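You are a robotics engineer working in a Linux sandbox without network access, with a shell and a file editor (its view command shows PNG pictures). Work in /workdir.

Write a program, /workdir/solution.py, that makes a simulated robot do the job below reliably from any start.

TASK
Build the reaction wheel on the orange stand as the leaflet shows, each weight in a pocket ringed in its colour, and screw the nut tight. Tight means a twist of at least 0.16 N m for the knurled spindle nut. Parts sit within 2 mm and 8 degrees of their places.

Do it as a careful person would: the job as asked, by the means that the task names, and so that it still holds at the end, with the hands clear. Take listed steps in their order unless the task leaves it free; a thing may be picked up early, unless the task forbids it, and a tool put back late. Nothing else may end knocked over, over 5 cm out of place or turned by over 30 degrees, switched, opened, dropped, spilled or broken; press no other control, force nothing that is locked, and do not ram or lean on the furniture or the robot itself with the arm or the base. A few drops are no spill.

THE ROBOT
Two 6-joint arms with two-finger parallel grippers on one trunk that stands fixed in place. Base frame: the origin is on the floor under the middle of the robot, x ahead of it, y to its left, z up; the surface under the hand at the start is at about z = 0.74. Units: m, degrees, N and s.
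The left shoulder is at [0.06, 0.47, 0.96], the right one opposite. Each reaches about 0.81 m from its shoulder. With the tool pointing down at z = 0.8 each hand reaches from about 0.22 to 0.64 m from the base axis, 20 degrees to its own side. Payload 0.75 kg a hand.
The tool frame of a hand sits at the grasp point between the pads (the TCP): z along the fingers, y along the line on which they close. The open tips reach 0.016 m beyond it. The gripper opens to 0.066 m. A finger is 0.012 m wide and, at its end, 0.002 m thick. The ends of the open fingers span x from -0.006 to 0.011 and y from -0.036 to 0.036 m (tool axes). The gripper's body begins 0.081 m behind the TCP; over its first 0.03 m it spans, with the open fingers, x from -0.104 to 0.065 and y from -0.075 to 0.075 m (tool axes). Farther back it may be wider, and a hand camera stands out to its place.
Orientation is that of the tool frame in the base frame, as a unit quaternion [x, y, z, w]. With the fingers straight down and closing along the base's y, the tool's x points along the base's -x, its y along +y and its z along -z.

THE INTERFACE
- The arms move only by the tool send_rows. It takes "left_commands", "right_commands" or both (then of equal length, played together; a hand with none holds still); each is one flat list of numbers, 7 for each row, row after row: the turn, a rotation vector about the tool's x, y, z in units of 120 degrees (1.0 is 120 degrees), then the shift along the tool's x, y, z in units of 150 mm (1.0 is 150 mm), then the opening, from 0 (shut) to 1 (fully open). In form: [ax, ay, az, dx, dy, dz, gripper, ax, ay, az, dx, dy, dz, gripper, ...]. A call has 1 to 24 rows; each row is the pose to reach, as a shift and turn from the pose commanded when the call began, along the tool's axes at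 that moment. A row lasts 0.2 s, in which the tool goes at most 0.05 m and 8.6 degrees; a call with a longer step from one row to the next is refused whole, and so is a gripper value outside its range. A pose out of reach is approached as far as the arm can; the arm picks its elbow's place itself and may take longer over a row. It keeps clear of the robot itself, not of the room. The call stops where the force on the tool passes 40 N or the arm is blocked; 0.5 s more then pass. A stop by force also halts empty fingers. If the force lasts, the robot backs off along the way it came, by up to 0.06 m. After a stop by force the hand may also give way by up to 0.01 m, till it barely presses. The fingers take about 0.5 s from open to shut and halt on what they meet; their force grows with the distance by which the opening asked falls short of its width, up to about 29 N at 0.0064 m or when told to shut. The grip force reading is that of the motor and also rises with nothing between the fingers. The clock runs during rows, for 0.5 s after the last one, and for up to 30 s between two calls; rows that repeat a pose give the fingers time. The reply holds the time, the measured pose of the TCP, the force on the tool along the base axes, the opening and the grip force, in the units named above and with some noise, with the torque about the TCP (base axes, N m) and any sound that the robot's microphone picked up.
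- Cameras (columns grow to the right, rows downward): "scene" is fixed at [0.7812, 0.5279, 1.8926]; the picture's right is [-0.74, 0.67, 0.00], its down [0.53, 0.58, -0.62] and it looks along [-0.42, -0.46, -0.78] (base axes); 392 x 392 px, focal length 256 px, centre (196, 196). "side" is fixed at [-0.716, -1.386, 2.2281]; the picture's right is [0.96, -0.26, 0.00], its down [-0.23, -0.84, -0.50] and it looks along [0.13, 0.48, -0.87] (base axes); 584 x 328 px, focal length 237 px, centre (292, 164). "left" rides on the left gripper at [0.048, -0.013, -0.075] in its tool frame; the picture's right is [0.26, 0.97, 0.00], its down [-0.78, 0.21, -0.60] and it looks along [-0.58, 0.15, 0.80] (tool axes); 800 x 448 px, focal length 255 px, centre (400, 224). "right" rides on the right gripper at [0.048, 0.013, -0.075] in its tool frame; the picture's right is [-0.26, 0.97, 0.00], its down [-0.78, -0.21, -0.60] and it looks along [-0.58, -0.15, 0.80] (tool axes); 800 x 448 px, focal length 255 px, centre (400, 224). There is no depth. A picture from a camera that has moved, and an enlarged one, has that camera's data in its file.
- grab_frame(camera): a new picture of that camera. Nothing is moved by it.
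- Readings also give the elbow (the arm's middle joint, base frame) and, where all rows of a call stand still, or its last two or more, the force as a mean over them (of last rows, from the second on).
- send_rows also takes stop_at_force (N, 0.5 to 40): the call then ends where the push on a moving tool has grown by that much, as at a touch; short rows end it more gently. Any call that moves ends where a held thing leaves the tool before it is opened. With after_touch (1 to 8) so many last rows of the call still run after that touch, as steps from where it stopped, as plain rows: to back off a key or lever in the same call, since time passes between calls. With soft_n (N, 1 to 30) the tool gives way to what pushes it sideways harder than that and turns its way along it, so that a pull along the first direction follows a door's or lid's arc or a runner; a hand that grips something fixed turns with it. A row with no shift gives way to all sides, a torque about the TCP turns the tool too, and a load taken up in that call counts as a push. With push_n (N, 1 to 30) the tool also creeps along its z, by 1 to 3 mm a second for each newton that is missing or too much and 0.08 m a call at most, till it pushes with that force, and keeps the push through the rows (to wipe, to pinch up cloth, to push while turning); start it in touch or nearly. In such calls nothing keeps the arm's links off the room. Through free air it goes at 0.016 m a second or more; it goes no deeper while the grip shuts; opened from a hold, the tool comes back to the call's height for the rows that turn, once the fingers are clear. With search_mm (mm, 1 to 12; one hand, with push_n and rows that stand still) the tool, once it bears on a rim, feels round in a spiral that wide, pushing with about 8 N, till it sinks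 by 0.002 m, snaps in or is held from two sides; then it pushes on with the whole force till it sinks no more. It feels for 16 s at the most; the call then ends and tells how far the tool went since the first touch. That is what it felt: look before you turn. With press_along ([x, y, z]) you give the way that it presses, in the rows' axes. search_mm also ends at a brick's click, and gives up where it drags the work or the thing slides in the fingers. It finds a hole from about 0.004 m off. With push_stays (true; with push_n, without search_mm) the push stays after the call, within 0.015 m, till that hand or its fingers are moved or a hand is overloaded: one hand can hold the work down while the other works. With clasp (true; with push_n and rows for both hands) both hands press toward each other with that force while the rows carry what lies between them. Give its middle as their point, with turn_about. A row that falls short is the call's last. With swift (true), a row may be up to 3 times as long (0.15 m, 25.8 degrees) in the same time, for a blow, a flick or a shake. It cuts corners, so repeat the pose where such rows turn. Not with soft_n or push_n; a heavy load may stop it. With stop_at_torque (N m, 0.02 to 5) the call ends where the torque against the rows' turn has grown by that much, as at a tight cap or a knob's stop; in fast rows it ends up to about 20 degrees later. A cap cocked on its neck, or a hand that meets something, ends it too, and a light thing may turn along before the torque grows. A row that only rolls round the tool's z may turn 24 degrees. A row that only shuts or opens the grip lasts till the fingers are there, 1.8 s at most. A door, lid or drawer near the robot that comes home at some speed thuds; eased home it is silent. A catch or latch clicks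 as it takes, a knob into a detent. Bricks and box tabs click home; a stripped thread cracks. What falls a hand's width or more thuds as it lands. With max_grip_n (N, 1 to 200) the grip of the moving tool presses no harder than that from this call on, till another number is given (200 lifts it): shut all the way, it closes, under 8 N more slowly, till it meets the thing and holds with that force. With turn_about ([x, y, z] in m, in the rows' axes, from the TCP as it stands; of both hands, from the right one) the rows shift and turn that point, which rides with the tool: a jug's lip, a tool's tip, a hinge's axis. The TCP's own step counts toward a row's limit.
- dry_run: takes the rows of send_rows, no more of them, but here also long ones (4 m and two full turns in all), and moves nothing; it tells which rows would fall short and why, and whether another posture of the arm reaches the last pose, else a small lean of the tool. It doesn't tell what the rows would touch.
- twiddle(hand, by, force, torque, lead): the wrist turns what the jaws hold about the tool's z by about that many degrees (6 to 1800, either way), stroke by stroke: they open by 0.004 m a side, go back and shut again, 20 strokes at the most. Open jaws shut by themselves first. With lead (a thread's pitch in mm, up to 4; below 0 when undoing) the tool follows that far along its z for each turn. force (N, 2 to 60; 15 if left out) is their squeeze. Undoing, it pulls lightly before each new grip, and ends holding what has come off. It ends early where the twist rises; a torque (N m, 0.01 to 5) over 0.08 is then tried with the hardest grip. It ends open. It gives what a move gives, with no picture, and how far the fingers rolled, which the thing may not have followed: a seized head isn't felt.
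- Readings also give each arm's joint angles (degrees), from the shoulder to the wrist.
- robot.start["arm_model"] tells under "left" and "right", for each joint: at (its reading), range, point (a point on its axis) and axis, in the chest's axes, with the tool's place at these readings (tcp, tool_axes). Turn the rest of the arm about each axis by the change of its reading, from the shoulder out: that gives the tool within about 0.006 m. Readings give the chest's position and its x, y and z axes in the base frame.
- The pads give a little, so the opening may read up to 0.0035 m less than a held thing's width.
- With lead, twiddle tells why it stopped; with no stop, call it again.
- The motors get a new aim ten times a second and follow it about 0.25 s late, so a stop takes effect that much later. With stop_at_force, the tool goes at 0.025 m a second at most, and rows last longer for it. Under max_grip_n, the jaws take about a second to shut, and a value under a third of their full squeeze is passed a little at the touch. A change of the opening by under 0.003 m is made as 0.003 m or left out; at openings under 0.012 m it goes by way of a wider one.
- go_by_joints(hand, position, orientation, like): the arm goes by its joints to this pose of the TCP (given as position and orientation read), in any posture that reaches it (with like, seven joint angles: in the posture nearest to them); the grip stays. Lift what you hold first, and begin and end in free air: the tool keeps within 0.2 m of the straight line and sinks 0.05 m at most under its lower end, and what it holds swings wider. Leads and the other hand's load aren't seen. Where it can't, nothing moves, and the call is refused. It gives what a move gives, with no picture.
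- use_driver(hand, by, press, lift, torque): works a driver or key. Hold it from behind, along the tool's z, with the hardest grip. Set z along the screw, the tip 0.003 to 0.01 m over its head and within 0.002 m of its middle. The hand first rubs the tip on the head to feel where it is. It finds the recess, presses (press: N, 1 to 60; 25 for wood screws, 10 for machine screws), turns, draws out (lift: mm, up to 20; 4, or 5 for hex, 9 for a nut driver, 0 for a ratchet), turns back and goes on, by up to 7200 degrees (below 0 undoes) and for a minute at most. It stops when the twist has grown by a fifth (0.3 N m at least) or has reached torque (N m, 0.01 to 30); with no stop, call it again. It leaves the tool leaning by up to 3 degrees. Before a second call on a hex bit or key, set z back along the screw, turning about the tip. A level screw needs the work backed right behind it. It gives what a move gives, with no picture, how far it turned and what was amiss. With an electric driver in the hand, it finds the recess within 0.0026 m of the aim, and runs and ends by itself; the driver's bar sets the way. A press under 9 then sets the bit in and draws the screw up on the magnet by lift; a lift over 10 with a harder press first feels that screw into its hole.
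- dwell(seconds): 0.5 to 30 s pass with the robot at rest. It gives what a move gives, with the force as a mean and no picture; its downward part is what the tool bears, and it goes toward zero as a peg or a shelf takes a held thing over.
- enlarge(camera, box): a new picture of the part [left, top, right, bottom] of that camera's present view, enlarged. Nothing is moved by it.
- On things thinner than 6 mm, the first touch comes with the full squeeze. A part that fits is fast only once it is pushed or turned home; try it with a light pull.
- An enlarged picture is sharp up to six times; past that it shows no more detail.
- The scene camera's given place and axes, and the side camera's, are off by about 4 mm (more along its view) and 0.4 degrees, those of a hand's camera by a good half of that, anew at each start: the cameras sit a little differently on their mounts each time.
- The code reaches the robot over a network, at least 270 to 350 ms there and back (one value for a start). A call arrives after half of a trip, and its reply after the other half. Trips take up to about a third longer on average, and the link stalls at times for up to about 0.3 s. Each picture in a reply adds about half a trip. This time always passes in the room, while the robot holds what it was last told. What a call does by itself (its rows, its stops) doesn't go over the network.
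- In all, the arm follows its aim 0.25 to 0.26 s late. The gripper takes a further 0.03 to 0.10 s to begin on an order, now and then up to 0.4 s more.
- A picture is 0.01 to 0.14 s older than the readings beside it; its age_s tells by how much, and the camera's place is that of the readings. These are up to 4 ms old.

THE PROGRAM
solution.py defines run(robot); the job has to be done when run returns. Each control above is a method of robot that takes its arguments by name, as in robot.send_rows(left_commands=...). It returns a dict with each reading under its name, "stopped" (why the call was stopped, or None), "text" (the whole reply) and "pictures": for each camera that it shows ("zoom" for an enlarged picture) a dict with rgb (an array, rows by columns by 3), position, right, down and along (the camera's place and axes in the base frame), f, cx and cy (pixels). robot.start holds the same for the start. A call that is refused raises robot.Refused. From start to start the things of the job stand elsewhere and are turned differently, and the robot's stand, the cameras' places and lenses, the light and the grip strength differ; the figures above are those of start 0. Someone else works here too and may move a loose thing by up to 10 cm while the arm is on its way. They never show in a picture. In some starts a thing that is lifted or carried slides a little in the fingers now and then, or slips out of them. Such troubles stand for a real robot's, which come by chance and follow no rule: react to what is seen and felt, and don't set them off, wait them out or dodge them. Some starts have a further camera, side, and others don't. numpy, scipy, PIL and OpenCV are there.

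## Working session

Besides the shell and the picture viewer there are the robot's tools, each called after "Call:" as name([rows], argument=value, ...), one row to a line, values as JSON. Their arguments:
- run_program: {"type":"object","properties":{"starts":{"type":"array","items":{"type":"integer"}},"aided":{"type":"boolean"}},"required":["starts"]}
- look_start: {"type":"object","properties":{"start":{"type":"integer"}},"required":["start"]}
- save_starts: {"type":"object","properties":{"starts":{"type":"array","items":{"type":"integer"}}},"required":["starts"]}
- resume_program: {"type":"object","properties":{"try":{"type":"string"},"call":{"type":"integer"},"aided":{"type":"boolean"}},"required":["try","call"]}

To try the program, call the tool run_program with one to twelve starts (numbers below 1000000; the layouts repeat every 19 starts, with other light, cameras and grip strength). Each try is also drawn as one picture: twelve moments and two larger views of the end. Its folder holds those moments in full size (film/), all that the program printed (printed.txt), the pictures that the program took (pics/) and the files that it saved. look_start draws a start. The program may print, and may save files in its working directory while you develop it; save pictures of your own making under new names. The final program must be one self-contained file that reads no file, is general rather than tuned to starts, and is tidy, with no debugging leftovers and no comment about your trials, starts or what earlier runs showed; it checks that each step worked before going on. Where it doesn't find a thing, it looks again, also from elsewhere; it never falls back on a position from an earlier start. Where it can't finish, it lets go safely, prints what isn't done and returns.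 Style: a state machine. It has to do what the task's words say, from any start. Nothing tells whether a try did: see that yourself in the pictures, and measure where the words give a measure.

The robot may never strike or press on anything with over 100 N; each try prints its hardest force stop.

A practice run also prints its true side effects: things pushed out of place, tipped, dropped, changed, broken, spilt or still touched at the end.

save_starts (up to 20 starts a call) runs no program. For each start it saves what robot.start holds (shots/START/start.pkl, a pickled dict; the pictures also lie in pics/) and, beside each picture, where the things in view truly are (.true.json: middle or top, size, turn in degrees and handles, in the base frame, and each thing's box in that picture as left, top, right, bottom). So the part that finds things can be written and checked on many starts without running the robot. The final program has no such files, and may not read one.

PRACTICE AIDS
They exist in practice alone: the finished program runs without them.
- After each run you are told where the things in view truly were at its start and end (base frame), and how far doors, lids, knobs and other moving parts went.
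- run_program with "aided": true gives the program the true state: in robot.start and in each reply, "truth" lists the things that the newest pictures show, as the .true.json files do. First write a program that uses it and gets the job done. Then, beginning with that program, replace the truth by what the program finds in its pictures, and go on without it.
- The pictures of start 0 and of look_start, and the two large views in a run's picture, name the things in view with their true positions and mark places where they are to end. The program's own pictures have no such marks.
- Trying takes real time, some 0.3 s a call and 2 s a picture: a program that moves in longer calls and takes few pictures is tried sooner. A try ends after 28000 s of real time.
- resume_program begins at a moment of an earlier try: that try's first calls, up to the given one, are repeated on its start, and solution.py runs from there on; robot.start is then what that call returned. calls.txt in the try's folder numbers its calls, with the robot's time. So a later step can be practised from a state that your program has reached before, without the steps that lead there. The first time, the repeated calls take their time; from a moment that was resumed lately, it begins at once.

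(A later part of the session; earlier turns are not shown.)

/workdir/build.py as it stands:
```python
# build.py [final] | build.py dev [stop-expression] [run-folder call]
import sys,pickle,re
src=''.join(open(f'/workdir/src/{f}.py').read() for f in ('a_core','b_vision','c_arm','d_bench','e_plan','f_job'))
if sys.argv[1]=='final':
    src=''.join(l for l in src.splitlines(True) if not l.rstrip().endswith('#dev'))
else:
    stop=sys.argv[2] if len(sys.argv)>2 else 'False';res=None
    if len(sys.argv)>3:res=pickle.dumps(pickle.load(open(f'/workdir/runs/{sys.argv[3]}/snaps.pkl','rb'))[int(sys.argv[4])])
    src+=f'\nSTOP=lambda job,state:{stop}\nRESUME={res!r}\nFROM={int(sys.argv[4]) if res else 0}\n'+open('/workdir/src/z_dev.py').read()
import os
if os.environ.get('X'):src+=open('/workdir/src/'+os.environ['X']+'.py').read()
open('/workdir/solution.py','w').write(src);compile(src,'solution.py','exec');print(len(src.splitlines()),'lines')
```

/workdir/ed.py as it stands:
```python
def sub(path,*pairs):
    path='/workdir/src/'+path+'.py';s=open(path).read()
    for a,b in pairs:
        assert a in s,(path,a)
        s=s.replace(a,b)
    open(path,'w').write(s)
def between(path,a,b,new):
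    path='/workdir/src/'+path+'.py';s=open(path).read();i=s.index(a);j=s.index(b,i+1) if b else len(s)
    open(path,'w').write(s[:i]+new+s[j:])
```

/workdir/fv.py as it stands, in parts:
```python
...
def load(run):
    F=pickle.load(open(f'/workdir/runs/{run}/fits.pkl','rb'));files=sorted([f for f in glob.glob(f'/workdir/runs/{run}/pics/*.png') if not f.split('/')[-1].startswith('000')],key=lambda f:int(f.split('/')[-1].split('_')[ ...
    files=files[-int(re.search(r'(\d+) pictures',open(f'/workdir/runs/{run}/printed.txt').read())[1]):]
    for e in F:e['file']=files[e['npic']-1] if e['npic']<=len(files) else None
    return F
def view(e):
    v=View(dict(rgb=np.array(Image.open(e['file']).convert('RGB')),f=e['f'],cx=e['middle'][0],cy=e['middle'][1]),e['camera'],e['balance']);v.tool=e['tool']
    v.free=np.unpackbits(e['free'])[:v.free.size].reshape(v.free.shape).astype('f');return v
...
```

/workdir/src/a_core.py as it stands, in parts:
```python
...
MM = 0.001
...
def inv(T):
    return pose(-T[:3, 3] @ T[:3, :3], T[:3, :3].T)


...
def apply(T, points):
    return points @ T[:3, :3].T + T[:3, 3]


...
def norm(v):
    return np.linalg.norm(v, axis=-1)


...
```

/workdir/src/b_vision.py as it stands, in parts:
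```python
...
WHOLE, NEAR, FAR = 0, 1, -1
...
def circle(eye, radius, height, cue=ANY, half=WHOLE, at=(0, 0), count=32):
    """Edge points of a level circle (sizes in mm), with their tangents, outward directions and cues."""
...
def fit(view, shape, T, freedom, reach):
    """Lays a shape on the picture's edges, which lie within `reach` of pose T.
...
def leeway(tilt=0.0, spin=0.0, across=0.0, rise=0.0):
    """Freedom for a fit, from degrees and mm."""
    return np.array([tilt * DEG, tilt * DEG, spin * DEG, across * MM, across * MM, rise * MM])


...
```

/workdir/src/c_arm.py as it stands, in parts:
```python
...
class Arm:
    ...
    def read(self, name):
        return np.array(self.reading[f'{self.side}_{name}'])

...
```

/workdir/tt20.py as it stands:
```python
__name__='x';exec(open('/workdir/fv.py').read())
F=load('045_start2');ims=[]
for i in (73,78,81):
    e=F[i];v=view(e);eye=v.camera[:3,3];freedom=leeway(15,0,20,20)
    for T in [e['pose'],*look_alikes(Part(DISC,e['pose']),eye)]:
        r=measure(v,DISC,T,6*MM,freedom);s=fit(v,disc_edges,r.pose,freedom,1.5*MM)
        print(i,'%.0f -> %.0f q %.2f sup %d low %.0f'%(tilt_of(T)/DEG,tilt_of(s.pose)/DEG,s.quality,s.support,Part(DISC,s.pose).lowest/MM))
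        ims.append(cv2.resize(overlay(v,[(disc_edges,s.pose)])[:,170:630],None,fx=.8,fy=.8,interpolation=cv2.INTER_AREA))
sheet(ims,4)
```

```bash
cd /workdir && cp -r src src_045 && python3 - <<'E'
from ed import sub
sub('b_vision',("""    if eye[2] < 0:
        return [circle(eye, 39, 0, count=64), circle(eye, 4.5, 0, count=12)]
    return [circle(eye, 39, 3, count=64), circle(eye, 12.85, 12.9, count=20), circle(eye, 13, 3, half=NEAR, count=16),
            circle(eye, 4.5, 13, count=12)]""","""    if eye[2] < 0:
        return [circle(eye, 39, 0, half=FAR, count=64), circle(eye, 39, 3, half=NEAR, count=64), circle(eye, 4.5, 0, count=24)]
    return [circle(eye, 39, 3, half=FAR, count=64), circle(eye, 39, 0, half=NEAR, count=64),
            circle(eye, 12.85, 12.9, count=20), circle(eye, 13, 3, half=NEAR, count=16), circle(eye, 4.5, 13, count=12)]"""))
E
head -20 fv.py; python3 tt20.py
```

```text
# fv.py run cols scale idx... : overlays of logged fits
exec(open('/workdir/dv.py').read())
import glob,re
def load(run):
    F=pickle.load(open(f'/workdir/runs/{run}/fits.pkl','rb'));files=sorted([f for f in glob.glob(f'/workdir/runs/{run}/pics/*.png') if not f.split('/')[-1].startswith('000')],key=lambda f:int(f.split('/')[-1].split('_')[0]))
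    files=files[-int(re.search(r'(\d+) pictures',open(f'/workdir/runs/{run}/printed.txt').read())[1]):]
    for e in F:e['file']=files[e['npic']-1] if e['npic']<=len(files) else None
    return F
def view(e):
    v=View(dict(rgb=np.array(Image.open(e['file']).convert('RGB')),f=e['f'],cx=e['middle'][0],cy=e['middle'][1]),e['camera'],e['balance']);v.tool=e['tool']
    v.free=np.unpackbits(e['free'])[:v.free.size].reshape(v.free.shape).astype('f');return v
if __name__=='__main__' and len(sys.argv)>4:
    F=load(sys.argv[1]);ims=[];sc=float(sys.argv[3])
    for i in map(int,sys.argv[4:]):
        e=F[i];im=overlay(view(e),[(globals()[e['shape']],e['pose'])])[:,100:700].copy();im=cv2.resize(im,None,fx=sc,fy=sc,interpolation=cv2.INTER_AREA);cv2.putText(im,f"{i} {e['tag']} {e['quality']:.2f}",(4,14),0,0.5,(255,255,255),1);ims.append(im)
    sheet(ims,int(sys.argv[2]))
73 135 -> 135 q 0.57 sup 41 low 10
73 45 -> 45 q 0.45 sup 40 low 11
73 118 -> 115 q 0.71 sup 50 low 1
73 62 -> 65 q 0.87 sup 75 low 1
78 125 -> 123 q 0.67 sup 58 low 3
78 55 -> 57 q 0.56 sup 58 low 3
78 118 -> 115 q 0.77 sup 67 low 1
78 62 -> 65 q 0.86 sup 89 low 1
81 117 -> 115 q 0.72 sup 62 low 0
81 63 -> 64 q 0.90 sup 92 low 0
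81 171 -> 170 q 0.72 sup 63 low 24
81 9 -> 10 q 0.58 sup 59 low 30
```

```bash
cd /workdir && cat > tt21.py <<'E'
__name__='x';exec(open('/workdir/fv.py').read())
import os
for r in sorted(os.listdir('runs')):
    if r[:3] not in ('031','032','033','035','045') or not os.path.exists(f'runs/{r}/fits.pkl'):continue
    try:F=load(r)
    except Exception as ex:continue
    out=[]
    for e in F:
        if e['kind']=='clamp disc' and e['tag'] in('real','grasp','held','check') and e['pose'][2,2]>.9 and e['file']:
            v=view(e);fr={'real':leeway(0,0,5,3),'grasp':leeway(0,0,5,3),'held':leeway(8,0,3,3)*[.1,1,1,1,.3,1],'check':leeway(3,0,1,1)}[e['tag']]
            s=fit(v,disc_edges,e['pose'],fr,1.5*MM)
            out.append('%s %.2f>%.2f %.1f/%.1f'%(e['tag'][0],e['quality'],s.quality,norm((s.pose-e['pose'])[:2,3])/MM,(s.pose-e['pose'])[2,3]/MM))
    print(r,' | '.join(out[:9]))
E
python3 tt21.py; timeout 560 python3 tt18.py
```

```text
031_start1 
031_start13 
031_start4 
032_start1 
032_start13 
032_start16 
032_start4 
032_start5 
032_start8 
033_start0 
033_start1 
033_start10 g 0.88>0.83 0.1/-0.1 | h 0.83>0.71 0.0/-0.1 | h 0.84>0.75 0.0/-0.1 | g 0.86>0.85 0.1/-0.1 | h 0.94>0.78 0.1/-0.0 | c 0.17>0.29 1.0/1.2 | c 0.26>0.29 0.1/0.2
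033_start18 
033_start2 
033_start3 
033_start4 g 0.97>0.87 0.0/-0.0 | h 0.87>0.84 0.0/-0.0 | h 0.89>0.85 0.0/-0.0 | g 0.88>0.80 0.1/-0.1 | h 0.97>0.77 0.0/-0.1 | h 0.97>0.88 0.1/-0.0 | c 0.92>0.89 0.1/-0.0
033_start5 g 0.87>0.85 0.0/-0.0 | h 0.92>0.92 0.0/-0.0 | h 0.94>0.93 0.0/-0.0 | g 0.93>0.89 0.0/-0.0 | h 0.98>0.96 0.1/-0.0 | h 0.98>0.93 0.1/-0.1 | c 0.97>0.94 0.1/-0.0
033_start6 g 0.94>0.92 0.0/-0.0 | h 0.91>0.83 0.0/-0.1 | h 0.96>0.88 0.0/-0.0 | g 0.95>0.93 0.1/-0.1 | h 0.95>0.83 0.0/-0.2 | h 0.95>0.83 0.1/-0.0 | c 0.94>0.92 0.1/-0.1
033_start7 
033_start8 
033_start9 g 0.92>0.87 0.0/-0.0 | h 0.83>0.78 0.0/0.0 | h 0.84>0.79 0.0/-0.0 | g 0.89>0.81 0.1/-0.1 | h 0.96>0.89 0.1/-0.0 | h 0.94>0.88 0.1/-0.1 | c 0.91>0.86 0.0/-0.1
035_start0 r 0.93>0.74 0.5/-0.7 | g 0.95>0.90 0.0/-0.0 | h 0.88>0.85 0.0/-0.0 | h 0.88>0.88 0.0/-0.0 | g 0.96>0.88 0.1/-0.1 | h 0.97>0.85 0.1/0.1 | h 0.98>0.90 0.1/-0.1 | c 0.93>0.91 0.1/-0.1
035_start1 r 0.93>0.68 0.3/-0.5 | g 0.92>0.88 0.0/-0.0 | h 0.87>0.78 0.0/-0.1 | h 0.90>0.84 0.0/-0.0 | g 0.94>0.91 0.1/-0.1 | h 0.98>0.89 0.1/0.0 | c 0.21>0.28 0.3/0.9 | c 0.27>0.31 0.4/-0.5
035_start11 r 0.95>0.70 0.4/-0.6 | g 0.94>0.86 0.0/-0.0 | h 0.87>0.82 0.0/-0.1 | h 0.90>0.83 0.0/-0.0 | g 0.92>0.88 0.0/-0.0 | h 0.99>0.90 0.0/-0.0 | h 0.97>0.90 0.0/0.0 | c 0.96>0.93 0.1/-0.1
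035_start18 r 0.95>0.86 0.1/-0.0 | g 0.88>0.87 0.0/0.0 | h 0.83>0.80 0.1/-0.0 | h 0.84>0.84 0.0/-0.0 | g 0.95>0.89 0.1/-0.0 | h 0.96>0.90 0.1/0.1 | h 0.99>0.87 0.1/-0.1 | c 0.93>0.88 0.1/-0.0
035_start2 r 0.97>0.69 0.6/-0.9 | g 0.96>0.92 0.0/-0.0 | h 0.90>0.84 0.0/-0.0 | h 0.91>0.84 0.1/-0.1 | g 0.90>0.89 0.0/-0.0 | h 0.97>0.93 0.0/-0.2 | h 0.97>0.89 0.0/-0.0 | c 0.97>0.93 0.1/0.0
035_start3 r 0.97>0.72 0.6/-0.9 | g 0.92>0.82 0.0/-0.0 | h 0.90>0.86 0.0/-0.0 | h 0.87>0.82 0.0/-0.0 | g 0.88>0.84 0.2/-0.1 | h 0.96>0.86 0.1/0.1 | h 0.99>0.84 0.1/-0.0 | c 0.94>0.91 0.1/-0.1
035_start7 r 0.93>0.71 0.3/-0.5 | g 0.92>0.82 0.1/-0.0 | h 0.86>0.75 0.0/-0.0 | h 0.91>0.81 0.0/-0.1 | g 0.99>0.92 0.1/-0.1 | h 0.99>0.87 0.1/0.1 | h 0.99>0.87 0.1/-0.1 | c 0.94>0.93 0.1/-0.1
035_start8 r 1.00>0.75 0.3/-0.4 | g 0.95>0.89 0.0/-0.0 | h 0.90>0.86 0.0/-0.0 | h 0.87>0.83 0.0/-0.0 | g 0.87>0.79 0.0/-0.0 | h 0.94>0.81 0.0/0.0 | h 0.97>0.86 0.1/0.0 | c 0.89>0.82 0.1/0.1
045_start2 r 0.97>0.67 0.5/-0.8 | g 0.91>0.84 0.0/-0.0 | h 0.91>0.86 0.0/-0.0 | h 0.94>0.87 0.0/-0.0 | g 0.90>0.84 0.0/-0.0 | h 0.99>0.88 0.0/0.0 | c 0.19>0.29 0.6/1.1 | c 0.27>0.30 0.2/0.5 | r 0.95>0.81 0.1/-0.0
045_start7 r 0.96>0.72 0.4/-0.5 | g 0.93>0.86 0.1/-0.0 | h 0.90>0.80 0.0/-0.1 | h 0.94>0.85 0.0/-0.0 | g 0.97>0.93 0.1/-0.1 | h 0.99>0.92 0.1/0.0 | c 0.18>0.24 0.3/-0.5 | c 0.21>0.22 0.1/-0.2 | h 0.95>0.93 0.2/-0.1
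wheel q 0.93 seen 1.00 sup 69 tilt 179/180 err 1.4 shows 1.0
wheel q 0.89 seen 1.00 sup 66 tilt 180/180 err 1.4 shows 1.0
wheel q 0.93 seen 1.00 sup 239 tilt 69/69 err 0.6 shows 0.9
wheel q 0.96 seen 1.00 sup 244 tilt 69/69 err 0.9 shows 0.8
wheel q 0.18 seen 0.93 sup 43 tilt 61/69 err 58.1 shows 0.7
wheel q 0.96 seen 1.00 sup 247 tilt 69/69 err 1.7 shows 0.8
wheel q 0.99 seen 1.00 sup 253 tilt 9/9 err 0.8 shows 0.7
wheel q 0.97 seen 1.00 sup 248 tilt 8/9 err 0.7 shows 1.0
wheel q 0.92 seen 1.00 sup 233 tilt 69/69 err 0.8 shows 0.8
wheel q 0.96 seen 1.00 sup 245 tilt 69/69 err 0.7 shows 0.8
nut q 0.98 seen 1.00 sup 110 tilt 180/180 err 2.0 shows 1.0
nut q 0.94 seen 1.00 sup 103 tilt 178/180 err 0.9 shows 1.0
nut q 0.95 seen 1.00 sup 92 tilt 46/46 err 1.4 shows 1.0
nut q 0.97 seen 1.00 sup 93 tilt 46/46 err 2.0 shows 1.0
nut q 1.00 seen 1.00 sup 112 tilt 180/180 err 1.7 shows 1.0
nut q 0.92 seen 1.00 sup 100 tilt 178/180 err 1.2 shows 1.0
nut q 0.98 seen 1.00 sup 111 tilt 180/180 err 1.7 shows 1.0
nut q 0.92 seen 1.00 sup 109 tilt 180/180 err 2.4 shows 1.0
clamp q 0.47 seen 0.47 sup 19 tilt 82/180 err 105.4 shows 0.1
clamp q 0.80 seen 1.00 sup 70 tilt 178/180 err 1.3 shows 0.7
clamp q 0.93 seen 1.00 sup 74 tilt 179/180 err 1.5 shows 0.7
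clamp q 0.92 seen 0.94 sup 76 tilt 180/180 err 1.2 shows 0.7
clamp q 0.87 seen 1.00 sup 75 tilt 179/180 err 0.9 shows 0.7
clamp q 0.83 seen 1.00 sup 71 tilt 179/180 err 2.2 shows 0.7
clamp q 0.84 seen 1.00 sup 72 tilt 179/180 err 2.3 shows 0.7
clamp q 0.83 seen 1.00 sup 72 tilt 179/180 err 1.8 shows 0.7
wheel q 0.93 seen 0.73 sup 54 tilt 180/180 err 0.4 shows 1.0
wheel q 0.30 seen 0.90 sup 21 tilt 178/180 err 9.5 shows 1.0
wheel q 0.88 seen 0.42 sup 29 tilt 151/180 err 17.3 shows 0.4
wheel q 0.85 seen 1.00 sup 67 tilt 179/180 err 1.6 shows 1.0
wheel q 0.87 seen 0.96 sup 65 tilt 179/180 err 1.9 shows 1.0
wheel q 0.99 seen 0.90 sup 227 tilt 26/26 err 0.7 shows 0.9
clamp q 0.77 seen 1.00 sup 68 tilt 178/180 err 1.3 shows 0.7
clamp q 0.87 seen 0.83 sup 75 tilt 65/65 err 0.5 shows 0.9
clamp q 0.75 seen 0.51 sup 33 tilt 116/65 err 13.4 shows 0.4
clamp q 0.88 seen 1.00 sup 92 tilt 65/65 err 1.0 shows 0.8
clamp q 0.00 seen 0.00 sup 0 tilt 0/65 err 75.5 shows 0.0
clamp q 0.79 seen 0.76 sup 61 tilt 65/65 err 1.8 shows 0.6
clamp q 0.91 seen 1.00 sup 94 tilt 64/65 err 0.2 shows 0.8
clamp q 0.85 seen 1.00 sup 73 tilt 179/180 err 1.4 shows 0.7
nut q 0.94 seen 1.00 sup 120 tilt 180/180 err 1.3 shows 1.0
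nut q 0.88 seen 1.00 sup 110 tilt 89/90 err 1.6 shows 1.0
nut q 0.86 seen 0.44 sup 49 tilt 90/90 err 3.4 shows 0.4
nut q 1.00 seen 1.00 sup 113 tilt 90/90 err 2.8 shows 0.9
nut q 0.94 seen 1.00 sup 120 tilt 180/180 err 1.7 shows 1.0
wheel q 0.80 seen 0.58 sup 36 tilt 177/180 err 5.8 shows 0.6
wheel q 0.91 seen 0.57 sup 41 tilt 180/180 err 1.5 shows 0.6
wheel q 0.89 seen 0.66 sup 47 tilt 180/180 err 1.1 shows 0.8
wheel q 0.64 seen 0.28 sup 14 tilt 114/180 err 78.7 shows 0.1
wheel q 0.65 seen 0.25 sup 13 tilt 110/180 err 59.5 shows 0.2
wheel q 0.90 seen 1.00 sup 69 tilt 180/180 err 2.6 shows 1.0
wheel q 0.41 seen 1.00 sup 32 tilt 173/180 err 10.7 shows 1.0
clamp q 0.93 seen 1.00 sup 93 tilt 35/35 err 0.8 shows 0.7
nut q 0.99 seen 1.00 sup 94 tilt 17/16 err 1.9 shows 0.9
nut q 0.98 seen 1.00 sup 126 tilt 180/180 err 2.3 shows 1.0
```

```bash
cd /workdir && cat > tt22.py <<'E'
__name__='x';exec(open('/workdir/fv.py').read())
for r in ('035_start1','035_start2','035_start3','045_start2','045_start7'):
    out=[]
    for i,e in enumerate(load(r)):
        if e['kind']=='clamp disc':
            eye=apply(inv(e['pose']),e['camera'][:3,3]);out.append('%s%d %.2f'%(e['tag'][0],i,eye[2]/norm(eye)))
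    print(r,' '.join(out))
E
python3 tt22.py
```

```text
035_start1 r15 0.90 g148 0.71 h149 0.62 h150 0.62 g151 0.93 h152 0.91 c153 0.97 c154 0.94 s155 0.97 s156 0.89 s157 0.93 s158 0.99 s159 1.00 s160 0.90 s161 0.92 s162 0.93 s163 0.97 s164 0.93 s165 0.99 s166 0.83 s167 0.31 s168 0.94 s169 0.95 s170 0.91 s171 0.97 s172 0.85 s173 0.89 s174 0.91 s175 0.87
035_start2 r16 0.94 g112 0.77 h113 0.74 h114 0.74 g115 0.94 h116 0.92 h117 0.92 c118 0.96
035_start3 r16 0.90 g126 0.69 h127 0.60 h128 0.60 g129 0.91 h130 0.89 h131 0.89 c132 0.94
045_start2 r16 0.94 g59 0.82 h60 0.73 h61 0.73 g62 0.94 h63 0.92 c64 0.95 c65 0.94 s66 -0.84 g67 -0.48 r68 0.81 g69 0.94 h70 0.91 c71 0.96 c72 0.95 s73 -0.58 g74 -0.34 c75 0.96 c76 0.94 s77 -0.53 s78 -0.53 s79 0.01 s80 0.19 s81 -0.84 g82 -0.52 s84 -0.92 g85 -0.51 r86 0.82 g87 0.94 h88 0.91 h89 0.92 c90 0.96
045_start7 r16 0.90 g63 0.75 h64 0.68 h65 0.68 g66 0.93 h67 0.89 c68 0.95 c69 0.95 s70 0.87 g71 0.87 h72 0.89 h73 0.89 g74 0.93 h75 0.89 c76 0.94 c77 0.94 r78 0.83 g79 0.89 h80 0.85 h81 0.85 c82 0.94
```

```bash
cd /workdir && cp src_045/b_vision.py src/b_vision.py && X=x16 python3 build.py dev "job.setbacks>16 or state.name=='START_NUT'"
```

```text
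1968 lines
```

Call:
run_program(starts=[3,10,14], aided=true)

```text
start 3: the program ran to its end; ended at 1212 s after 762 calls; force stops 0; side effects: rw nut is still touched; picture: runs/046_start3/film.png
truly, at the start (base frame, m): spacer ring middle [0.4, 0.159, 0.745], turned -94.0 degrees; pocketed reaction wheel middle [0.557, 0.341, 0.751], turned -68.0 degrees; brass rim weight middle [0.602, -0.006, 0.75], turned -104.0 degrees; steel rim weight middle [0.343, 0.092, 0.75], turned -115.0 degrees; aluminium rim weight middle [0.378, -0.114, 0.75], turned -53.0 degrees; brass rim weight middle [0.319, -0.05, 0.75], turned -66.0 degrees; steel rim weight middle [0.415, -0.125, 0.75], turned -105.0 degrees; aluminium rim weight middle [0.452, -0.032, 0.75], turned -62.0 degrees; steel rim weight middle [0.376, 0.018, 0.75], turned -110.0 degrees; clamp disc middle [0.621, -0.092, 0.746], turned -84.0 degrees; knurled spindle nut middle [0.607, 0.19, 0.747], turned -87.0 degrees
truly, at the end (base frame, m): pocketed reaction wheel middle [0.492, 0.11, 0.805], turned 90.0 degrees; brass rim weight middle [0.602, -0.006, 0.75], turned -104.0 degrees; steel rim weight middle [0.317, 0.094, 0.747], turned -86.0 degrees; aluminium rim weight middle [0.378, -0.114, 0.75], turned -53.0 degrees; brass rim weight middle [0.319, -0.05, 0.75], turned -66.0 degrees; steel rim weight middle [0.376, 0.018, 0.75], turned -110.0 degrees; clamp disc middle [0.492, 0.11, 0.823], turned -106.0 degrees; knurled spindle nut middle [0.492, 0.11, 0.842], turned 71.0 degrees; leaflet middle [0.759, 0.187, 0.873], turned -92.0 degrees
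Setback: a part slipped out of the fingers.
Setback: the wheel is not in its place.
Setback: a part slipped out of the fingers.
Setback: the wheel is not in its place.
Setback: a part slipped out of the fingers.
Setback: the clamp disc is not in its place.
Setback: a move was stopped: stopped in row 6 (right hand): the arm was blocked; the commanded pose is now the measured one.
Setback: a part slipped out of the fingers.
Setback: the clamp disc is not in its place.
Setback: the clamp disc has turned in the fingers.
Setback: a part slipped out of the fingers.
Setback: the nut is not in its place.
Setback: a part slipped out of the fingers.
Setback: the nut is not in its place.
real 1046 s, cpu 155 s, 762 calls, 184 pictures

start 10: the program ran to its end; ended at 865 s after 575 calls; force stops 0; side effects: none; picture: runs/046_start10/film.png
truly, at the start (base frame, m): spacer ring middle [0.55, 0.251, 0.745], turned -118.0 degrees; pocketed reaction wheel middle [0.568, 0.368, 0.751], turned -86.0 degrees; brass rim weight middle [0.402, 0.042, 0.75], turned -88.0 degrees; steel rim weight middle [0.37, 0.019, 0.75], turned -64.0 degrees; aluminium rim weight middle [0.413, -0.169, 0.75], turned -116.0 degrees; steel rim weight middle [0.427, -0.095, 0.75], turned -111.0 degrees; brass rim weight middle [0.378, -0.092, 0.75], turned -109.0 degrees; steel rim weight middle [0.491, -0.108, 0.75], turned -65.0 degrees; aluminium rim weight middle [0.444, -0.024, 0.75], turned -109.0 degrees; steel rim weight middle [0.533, 0.01, 0.75], turned -111.0 degrees; clamp disc middle [0.593, -0.115, 0.746], turned -113.0 degrees; knurled spindle nut middle [0.606, 0.136, 0.747], turned -117.0 degrees
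truly, at the end (base frame, m): pocketed reaction wheel middle [0.492, 0.11, 0.805], turned -90.0 degrees; brass rim weight middle [0.402, 0.042, 0.75], turned -88.0 degrees; steel rim weight middle [0.37, 0.019, 0.75], turned -64.0 degrees; aluminium rim weight middle [0.413, -0.169, 0.75], turned -116.0 degrees; steel rim weight middle [0.427, -0.095, 0.75], turned -111.0 degrees; brass rim weight middle [0.378, -0.092, 0.75], turned -109.0 degrees; aluminium rim weight middle [0.444, -0.024, 0.75], turned -109.0 degrees; clamp disc middle [0.493, 0.11, 0.823], turned 117.0 degrees; knurled spindle nut middle [0.53, 0.173, 0.757], turned -78.0 degrees; leaflet middle [0.775, 0.037, 0.873], turned -86.0 degrees
Setback: a part slipped out of the fingers.
Setback: the wheel is not in its place.
Setback: a part slipped out of the fingers.
Setback: the wheel is not in its place.
Setback: a part slipped out of the fingers.
Setback: the wheel is not in its place.
Setback: a part slipped out of the fingers.
Setback: the clamp disc is not in its place.
Setback: a part slipped out of the fingers.
Setback: the clamp disc is not in its place.
Setback: a part slipped out of the fingers.
Setback: the nut is not in its place.
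Setback: no way to take the nut.
Setback: no way to take the nut.
Setback: no way to take the nut.
Setback: no way to take the nut.
Setback: no way to take the nut.
real 805 s, cpu 113 s, 575 calls, 150 pictures

start 14: the program ran to its end; ended at 1226 s after 728 calls; force stops 0; side effects: rw nut is still touched; picture: runs/046_start14/film.png
truly, at the start (base frame, m): spacer ring middle [0.375, 0.116, 0.745], turned -67.0 degrees; pocketed reaction wheel middle [0.498, 0.334, 0.751], turned -21.0 degrees; brass rim weight middle [0.396, -0.073, 0.75], turned -118.0 degrees; steel rim weight middle [0.423, -0.007, 0.75], turned -61.0 degrees; aluminium rim weight middle [0.371, -0.141, 0.75], turned -103.0 degrees; steel rim weight middle [0.536, -0.107, 0.75], turned -111.0 degrees; brass rim weight middle [0.418, -0.109, 0.75], turned -72.0 degrees; steel rim weight middle [0.405, -0.164, 0.75], turned -65.0 degrees; aluminium rim weight middle [0.605, 0.093, 0.75], turned -83.0 degrees; steel rim weight middle [0.465, -0.061, 0.75], turned -79.0 degrees; clamp disc middle [0.609, -0.031, 0.746], turned -94.0 degrees; knurled spindle nut middle [0.589, 0.196, 0.747], turned -101.0 degrees
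truly, at the end (base frame, m): pocketed reaction wheel middle [0.492, 0.11, 0.805], turned 90.0 degrees; brass rim weight middle [0.396, -0.073, 0.75], turned -118.0 degrees; steel rim weight middle [0.423, -0.007, 0.75], turned -61.0 degrees; aluminium rim weight middle [0.371, -0.141, 0.75], turned -103.0 degrees; steel rim weight middle [0.536, -0.107, 0.75], turned -111.0 degrees; brass rim weight middle [0.418, -0.109, 0.75], turned -72.0 degrees; steel rim weight middle [0.405, -0.164, 0.75], turned -65.0 degrees; aluminium rim weight middle [0.605, 0.093, 0.75], turned -83.0 degrees; steel rim weight middle [0.465, -0.061, 0.75], turned -79.0 degrees; clamp disc middle [0.492, 0.109, 0.823], turned 162.0 degrees; knurled spindle nut middle [0.492, 0.11, 0.842], turned 103.0 degrees; leaflet middle [0.8, 0.082, 0.873], turned -88.0 degrees
Setback: a part slipped out of the fingers.
Setback: the wheel is not in its place.
Setback: a part slipped out of the fingers.
Setback: the wheel is not in its place.
Setback: a part slipped out of the fingers.
Setback: the wheel is not in its place.
Setback: a part slipped out of the fingers.
Setback: a part slipped out of the fingers.
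Setback: the clamp disc is not in its place.
Setback: a part slipped out of the fingers.
Setback: the clamp disc is not in its place.
Setback: a part slipped out of the fingers.
Setback: the nut is not in its place.
Setback: a part slipped out of the fingers.
Setback: the nut is not in its place.
real 1102 s, cpu 228 s, 728 calls, 185 pictures
```

```bash
cd /workdir && for s in 3 10 14; do echo "--- $s"; grep -E "fell|plan|SETBACK|stray|!!" runs/046_start$s/log.txt | cut -c1-150 | grep -v "slipped" | head -60; done
```

```text
--- 3
  plan left spacer [398.9 157.  740. ] cost 3.2 lean 10 joints [-42.8  34.1 102.6  -0.8  31.6   2.7] None
  plan left wheel [557.7 340.7 740. ] cost 0.3 lean 0 joints [-14.6  46.3  74.6  -0.8  57.5   2.8] None
  !! fell wheel  [21. 80. 19.] 9
SETBACK 154 the wheel is not in its place
  #39 stray wheel q 1.00 seen 0.90 off [  6.9   2.2 -21.8] [-9.2  0.7  7.3]
  plan left wheel [512.9 188.  747.9] cost 1.3 lean 9 joints [-28.5  45.6  74.7 -10.7  54.2  11.6] None
  !! fell wheel  [ -3. 103.  11.] 180
SETBACK 182 the wheel is not in its place
  #44 stray wheel q 0.87 seen 0.57 off [-12.4   8.8  -6. ] [   0.1 -179.8    0.5]
  #45 stray wheel q 0.12 seen 1.00 off [ -5.9 -33.8  39.3] [-83.  118.4 102. ]
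  #46 stray wheel q 0.90 seen 0.64 off [-2.8  9.  -7. ] [-151.4  -97.2   -0.2]
  plan left wheel [489.5 211.9 763. ] cost 117.1 lean 60 joints [ -7.2  57.4  71.4 -57.3  82.   44.8] [489.2 336.9 782.3]
  plan left wheel [430.3 268.5 740. ] cost 4.3 lean 0 joints [-28.1  32.2 102.9  -0.9  43.7 -76.8] None
  plan right clamp disc [622.3 -93.9 740. ] cost 109.4 lean 30 joints [33.6 61.5 51.3  1.7 35.7 -5.5] [253.1  62.2 740. ]
  plan left clamp disc [254.6  62.8 740. ] cost 0.2 lean 0 joints [-64.6  36.7  95.8  -1.   45.8   2.9] None
  !! fell clamp disc [] [] []
SETBACK 322 the clamp disc is not in its place
  #62 stray clamp disc q 0.88 seen 1.00 off [  2.9  -7.3 -15.2] [ 90.  155.8  -0.5]
  plan right clamp disc [384.1 104.  753. ] cost 116.9 lean 60 joints [ 76.2  60.8  63.8 -76.1  48.9  17.8] [322.6 205.4 778.1]
  #64 stray clamp disc q 0.95 seen 1.00 off [ 17.8  18.2 -16.5] [  0.  179.8  -0.8]
  plan right clamp disc [396.1 107.4 753. ] cost 116.8 lean 60 joints [ 75.1  62.   61.2 -75.4  48.3  15.7] [306.6 186.6 778.1]
  #66 stray clamp disc q 0.91 seen 1.00 off [ 17.7  16.1 -16.5] [  0.  179.8  -0.7]
  plan right clamp disc [399.  108.8 753. ] cost 116.7 lean 60 joints [ 74.8  62.4  60.3 -75.1  48.2  15. ] [288.9 150.5 778.1]
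  #68 stray clamp disc q 0.91 seen 1.00 off [ 20.   16.6 -16.9] [ -0.  179.8  -0.8]
  plan right clamp disc [409.9 109.3 753. ] cost 116.7 lean 60 joints [ 73.7  63.1  58.7 -74.8  47.5  13.7] [340.6 205.6 778.1]
  !! 445 stopped in row 6 (right hand): the arm was blocked; the commanded pose is now the measured one ['stops so far: 1', 'stopped in row 6 (right h
SETBACK 445 a move was stopped: stopped in row 6 (right hand): the arm was blocked; the commanded pose is now the measured one
  !! 446 None ['stops so far: 1']
  !! 447 None ['stops so far: 1']
  !! 448 None ['stops so far: 1']
  !! 449 None ['stops so far: 1']
  !! 451 None ['stops so far: 1']
  !! 452 None ['stops so far: 1']
  !! 453 None ['stops so far: 1']
  !! 454 None ['stops so far: 1']
  !! 455 None ['stops so far: 1']
  !! 456 None ['stops so far: 1']
  !! 457 None ['stops so far: 1']
  !! 458 None ['stops so far: 1']
  !! 459 None ['stops so far: 1']
  !! 460 None ['stops so far: 1']
  !! 461 None ['stops so far: 1']
  #70 stray clamp disc q 0.90 seen 1.00 off [  9.6  15.7 -18.1] [ -27.9   -3.9 -177.2]
  plan left clamp disc [325.9  92.1 752. ] cost 2.8 lean 18 joints [-47.9  43.2  82.2 -17.5  64.1  38.3] None
  !! 464 None ['stops so far: 1']
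  !! 465 None ['stops so far: 1']
  !! 466 None ['stops so far: 1']
  !! 468 None ['stops so far: 1']
  !! 469 None ['stops so far: 1']
  !! 471 None ['stops so far: 1']
  !! 472 None ['stops so far: 1']
  !! 473 None ['stops so far: 1']
  !! 474 None ['stops so far: 1']
  !! 475 None ['stops so far: 1']
  !! 476 None ['stops so far: 1']
  !! 477 None ['stops so far: 1']
  !! 478 None ['stops so far: 1']
  !! 480 None ['stops so far: 1']
  !! 481 None ['heard: thud', 'stops so far: 1']
  !! 482 None ['stops so far: 1']
--- 10
  plan left spacer [550.  250.5 740. ] cost 0.1 lean 0 joints [-25.1  52.2  65.5   2.3  61.8   0.4] None
  plan left wheel [568.6 369.2 740. ] cost 1.4 lean 0 joints [-12.3  47.2  73.    2.4  59.2  20.3] None
  !! fell wheel  [  3. 104.  11.] 180
SETBACK 144 the wheel is not in its place
  #39 stray wheel q 0.84 seen 0.62 off [-10.5   7.6  -5.7] [  -0.1 -179.9    0.4]
  plan left wheel [495.2 214.5 763. ] cost 116.6 lean 60 joints [ -8.5  61.9  62.1 -51.4  88.4  40.2] [437.5 326.8 782.3]
  plan left wheel [471.3 274.4 740. ] cost 4.5 lean 0 joints [-26.1  37.1  93.4   2.2  49.2 -79.2] None
  !! fell wheel  [-4. 32. 60.] 65
SETBACK 206 the wheel is not in its place
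  #46 stray wheel q 0.89 seen 0.91 off [-1.8  3.7 25.5] [-50.   57.   98.9]
  plan left wheel [490.  132.1 795.5] cost 108.1 lean 60 joints [-20.   41.5 101.4 -89.4  49.8 -43.4] [417.5 269.7 740. ]
  !! 223 stopped in row 5 (left hand): the held thing left the tool; the commanded pose is now the measured one ['stopped in row 5 (left hand): the he
SETBACK 230 the wheel is not in its place
  #50 stray wheel q 0.98 seen 0.73 off [-2.   7.2  6. ] [-30.3  41.8 101.8]
  plan left wheel [487.4 150.6 775. ] cost 106.4 lean 45 joints [-21.1  40.9  94.  -61.3  46.7 -64. ] [399.5 269.5 740. ]
  plan left wheel [420.2 268.3 740. ] cost 3.6 lean 0 joints [-30.   31.4 104.8   2.3  43.5 -59.3] None
  plan right clamp disc [ 593.8 -114.6  740. ] cost 106.3 lean 20 joints [34.8 61.4 48.8 -3.4 49.9  1.7] [295.5 -37.9 740. ]
  plan left clamp disc [297.6 -34.8 740. ] cost 0.1 lean 0 joints [-65.8  56.8  55.6   2.1  67.1   0.6] None
  !! fell clamp disc  [-102.  -41.   10.] 164
SETBACK 366 the clamp disc is not in its place
  #65 stray clamp disc q 0.92 seen 0.88 off [35.6 30.4  3.1] [ 61.9  83.1 -51.7]
  #66 stray clamp disc q 0.88 seen 0.63 off [ -8.5   3.7 -14.8] [137.7  86.3   2.1]
  plan left clamp disc [389.5  70.6 756.3] cost 125.4 lean 53 joints [-72.1  51.   82.   61.9  66.9 -59.2] [268.8  30.  776.9]
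  plan left clamp disc [342.6 123.  740. ] cost 0.1 lean 0 joints [-51.9  37.3  95.2   2.2  47.    0.4] None
  !! fell clamp disc  [-3.  4. 98.] 53
SETBACK 433 the clamp disc is not in its place
  #73 stray clamp disc q 0.83 seen 1.00 off [-22.7  21.   64.1] [-58.8  19.5 104.1]
  plan left clamp disc [492.1 110.7 834.1] cost 108.1 lean 38 joints [-37.4  28.8  99.9 -29.5  16.   42.4] [525.5 271.1 740. ]
  plan left clamp disc [387.7 231.6 740. ] cost 0.1 lean 0 joints [-37.1  31.7 106.6   2.3  41.2   0.3] None
  plan left nut [606.4 136.1 740. ] cost 113.0 lean 25 joints [-26.8  62.6  47.4 -19.8  53.2  56.6] [561.9 235.6 740. ]
  plan left nut [563.2 235.2 740. ] cost 0.1 lean 0 joints [-26.   55.3  58.9   2.3  65.3   0.5] None
  !! 552 None ['heard: thud']
  !! fell nut  [38. 63. 17.] 0
SETBACK 560 the nut is not in its place
  #88 stray nut q 0.73 seen 1.00 off [  2.3  -1.1 -18.6] [  -0.8   -0.6 -180. ]
SETBACK 567 no way to take the nut
SETBACK 569 no way to take the nut
SETBACK 571 no way to take the nut
SETBACK 573 no way to take the nut
SETBACK 575 no way to take the nut
--- 14
  plan left spacer [373.6 116.4 740. ] cost 1.1 lean 0 joints [-49.4  40.   90.3  -0.1  46.   21.2] None
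  plan left wheel [497.9 334.5 740. ] cost 2.3 lean 0 joints [-17.4  36.   95.4  -0.3  45.  -18.4] None
  !! fell wheel  [-2. 54. 38.] 35
SETBACK 150 the wheel is not in its place
  #36 stray wheel q 0.99 seen 0.70 off [-1.4  8.8 -0.4] [-26.7  31.9 108.7]
  plan left wheel [490.5 158.  768.8] cost 106.6 lean 35 joints [-23.4  36.8  97.6 -53.3  35.4 -77.8] [387.8 263.6 740. ]
  !! 168 stopped in row 2 (left hand): the held thing left the tool; the commanded pose is now the measured one ['stopped in row 2 (left hand): the he
SETBACK 175 the wheel is not in its place
  #41 stray wheel q 0.99 seen 0.51 off [-13.4  20.7  -9. ] [-11.4  31.9 156.1]
  #42 stray wheel q 0.99 seen 0.58 off [-7.3 17.6 -9.9] [-19.2  21.1 112.3]
  #45 stray wheel q 0.99 seen 1.00 off [ 4.9  3.9 -9.2] [-24.3   1.3  23.8]
  plan left wheel [477.  174.9 760.3] cost 2.4 lean 24 joints [-27.2  34.9  97.3 -32.7  33.8  14.3] None
  !! fell wheel  [-30.  90.  11.] 180
SETBACK 213 the wheel is not in its place
  #50 stray wheel q 1.00 seen 0.32 off [-27.8  15.2  -4.9] [154.9 -89.1   0.2]
  #51 stray wheel q 0.27 seen 0.81 off [-19.4 -32.3  31. ] [-76.2 103.5  52.7]
  #52 stray wheel q 0.87 seen 0.39 off [-19.   16.4 -11.8] [-118.4  125.    -4. ]
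  #53 stray wheel q 0.33 seen 1.00 off [ 22.7 -19.1  29. ] [-56.2  85.2  85.9]
  #54 stray wheel q 0.63 seen 0.85 off [ 8.3  9.  -4.6] [  4.4 178.4   6.9]
  #55 stray wheel q 0.80 seen 0.70 off [-8.9 27.2 -6.1] [-92.4 154.2  -0.3]
  plan left wheel [461.  198.6 763. ] cost 116.7 lean 60 joints [-12.3  62.9  59.7 -48.8  92.   45. ] [484.7 324.7 782.3]
  plan left wheel [393.4 244.4 740. ] cost 3.7 lean 0 joints [-34.5  28.7 110.   -0.4  37.7 -58.2] None
  !! 289 stopped in row 5 (left hand): the held thing left the tool; the commanded pose is now the measured one ['stopped in row 5 (left hand): the he
  plan left wheel [392.8 246.9 740. ] cost 3.8 lean 0 joints [-34.2  28.4 110.5  -0.4  37.5 -58.2] None
  plan right clamp disc [608.9 -32.4 740. ] cost 110.6 lean 35 joints [39.4 65.7 44.4 -0.8 33.  -1.4] [332.4  -6.1 740. ]
  plan left clamp disc [333.   -3.9 740. ] cost 0.1 lean 0 joints [-60.9  53.   63.2  -0.2  60.1   1.5] None
  !! fell clamp disc  [-59. -49.  36.] 55
SETBACK 400 the clamp disc is not in its place
  #72 stray clamp disc q 0.80 seen 0.68 off [-6.1  7.   2. ] [ 20.5 -52.2  39.2]
  plan right clamp disc [436.1  64.8 771.9] cost 108.2 lean 40 joints [ 59.3  49.6  74.5 -32.1  17.7  41. ] [332.4  -6.1 740. ]
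  plan left clamp disc [335.2  -3.1 740. ] cost 0.1 lean 0 joints [-60.7  53.1  63.1  -0.2  60.2   1.5] None
  !! fell clamp disc  [-122.   12.    6.] 180
SETBACK 460 the clamp disc is not in its place
  #80 stray clamp disc q 0.88 seen 1.00 off [  7.9   0.7 -17.1] [ -0.1 179.8   0.3]
  plan left clamp disc [369.4 122.1 753. ] cost 116.8 lean 60 joints [-72.   57.2  73.3  50.1  85.2 -45.4] [317.  229.4 778.1]
  plan left clamp disc [342.6 174.  740. ] cost 0.1 lean 0 joints [-47.4  31.1 107.7  -0.   37.6   1.2] None
  plan left nut [589.1 196.3 740. ] cost 101.6 lean 5 joints [-27.7  59.2  50.7  -0.3  61.4   1.5] [567.8 262.7 740. ]
  plan left nut [570.9 224.9 740. ] cost 0.1 lean 0 joints [-26.   55.6  58.   -0.3  62.7   1.5] None
  !! fell nut  [39. 50. 17.] 180
SETBACK 615 the nut is not in its place
  #94 stray nut q 0.27 seen 1.00 off [ 12.3   6.1 -14.1] [116.2  62.6 -77.3]
  #95 stray nut q 0.50 seen 1.00 off [-3.5 -2.7 -0.6] [153.9  93.1  -0.5]
  #98 stray nut q 0.98 seen 1.00 off [ 4.7 -2.2 -3.6] [-89.8 155.7  -0.8]
  plan left nut [530.  160.7 766.4] cost 128.9 lean 50 joints [-17.1  60.6  60.3 -52.5  71.1 119.9] [552.8 269.7 754.9]
  plan left nut [555.2 269.2 740. ] cost 0.1 lean 0 joints [-22.4  48.8  71.8  -0.3  55.7   1.5] None
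  !! fell nut  [12. 27. 87.] 0
SETBACK 699 the nut is not in its place
  #106 stray nut q 0.97 seen 1.00 off [-24.3  -5.1  50. ] [ 0.2  0.4 -0.1]
  plan left nut [503.  137.2 820. ] cost 10.9 lean 0 joints [-37.5  45.9  60.8  -0.3  69.5  41.6] None
```

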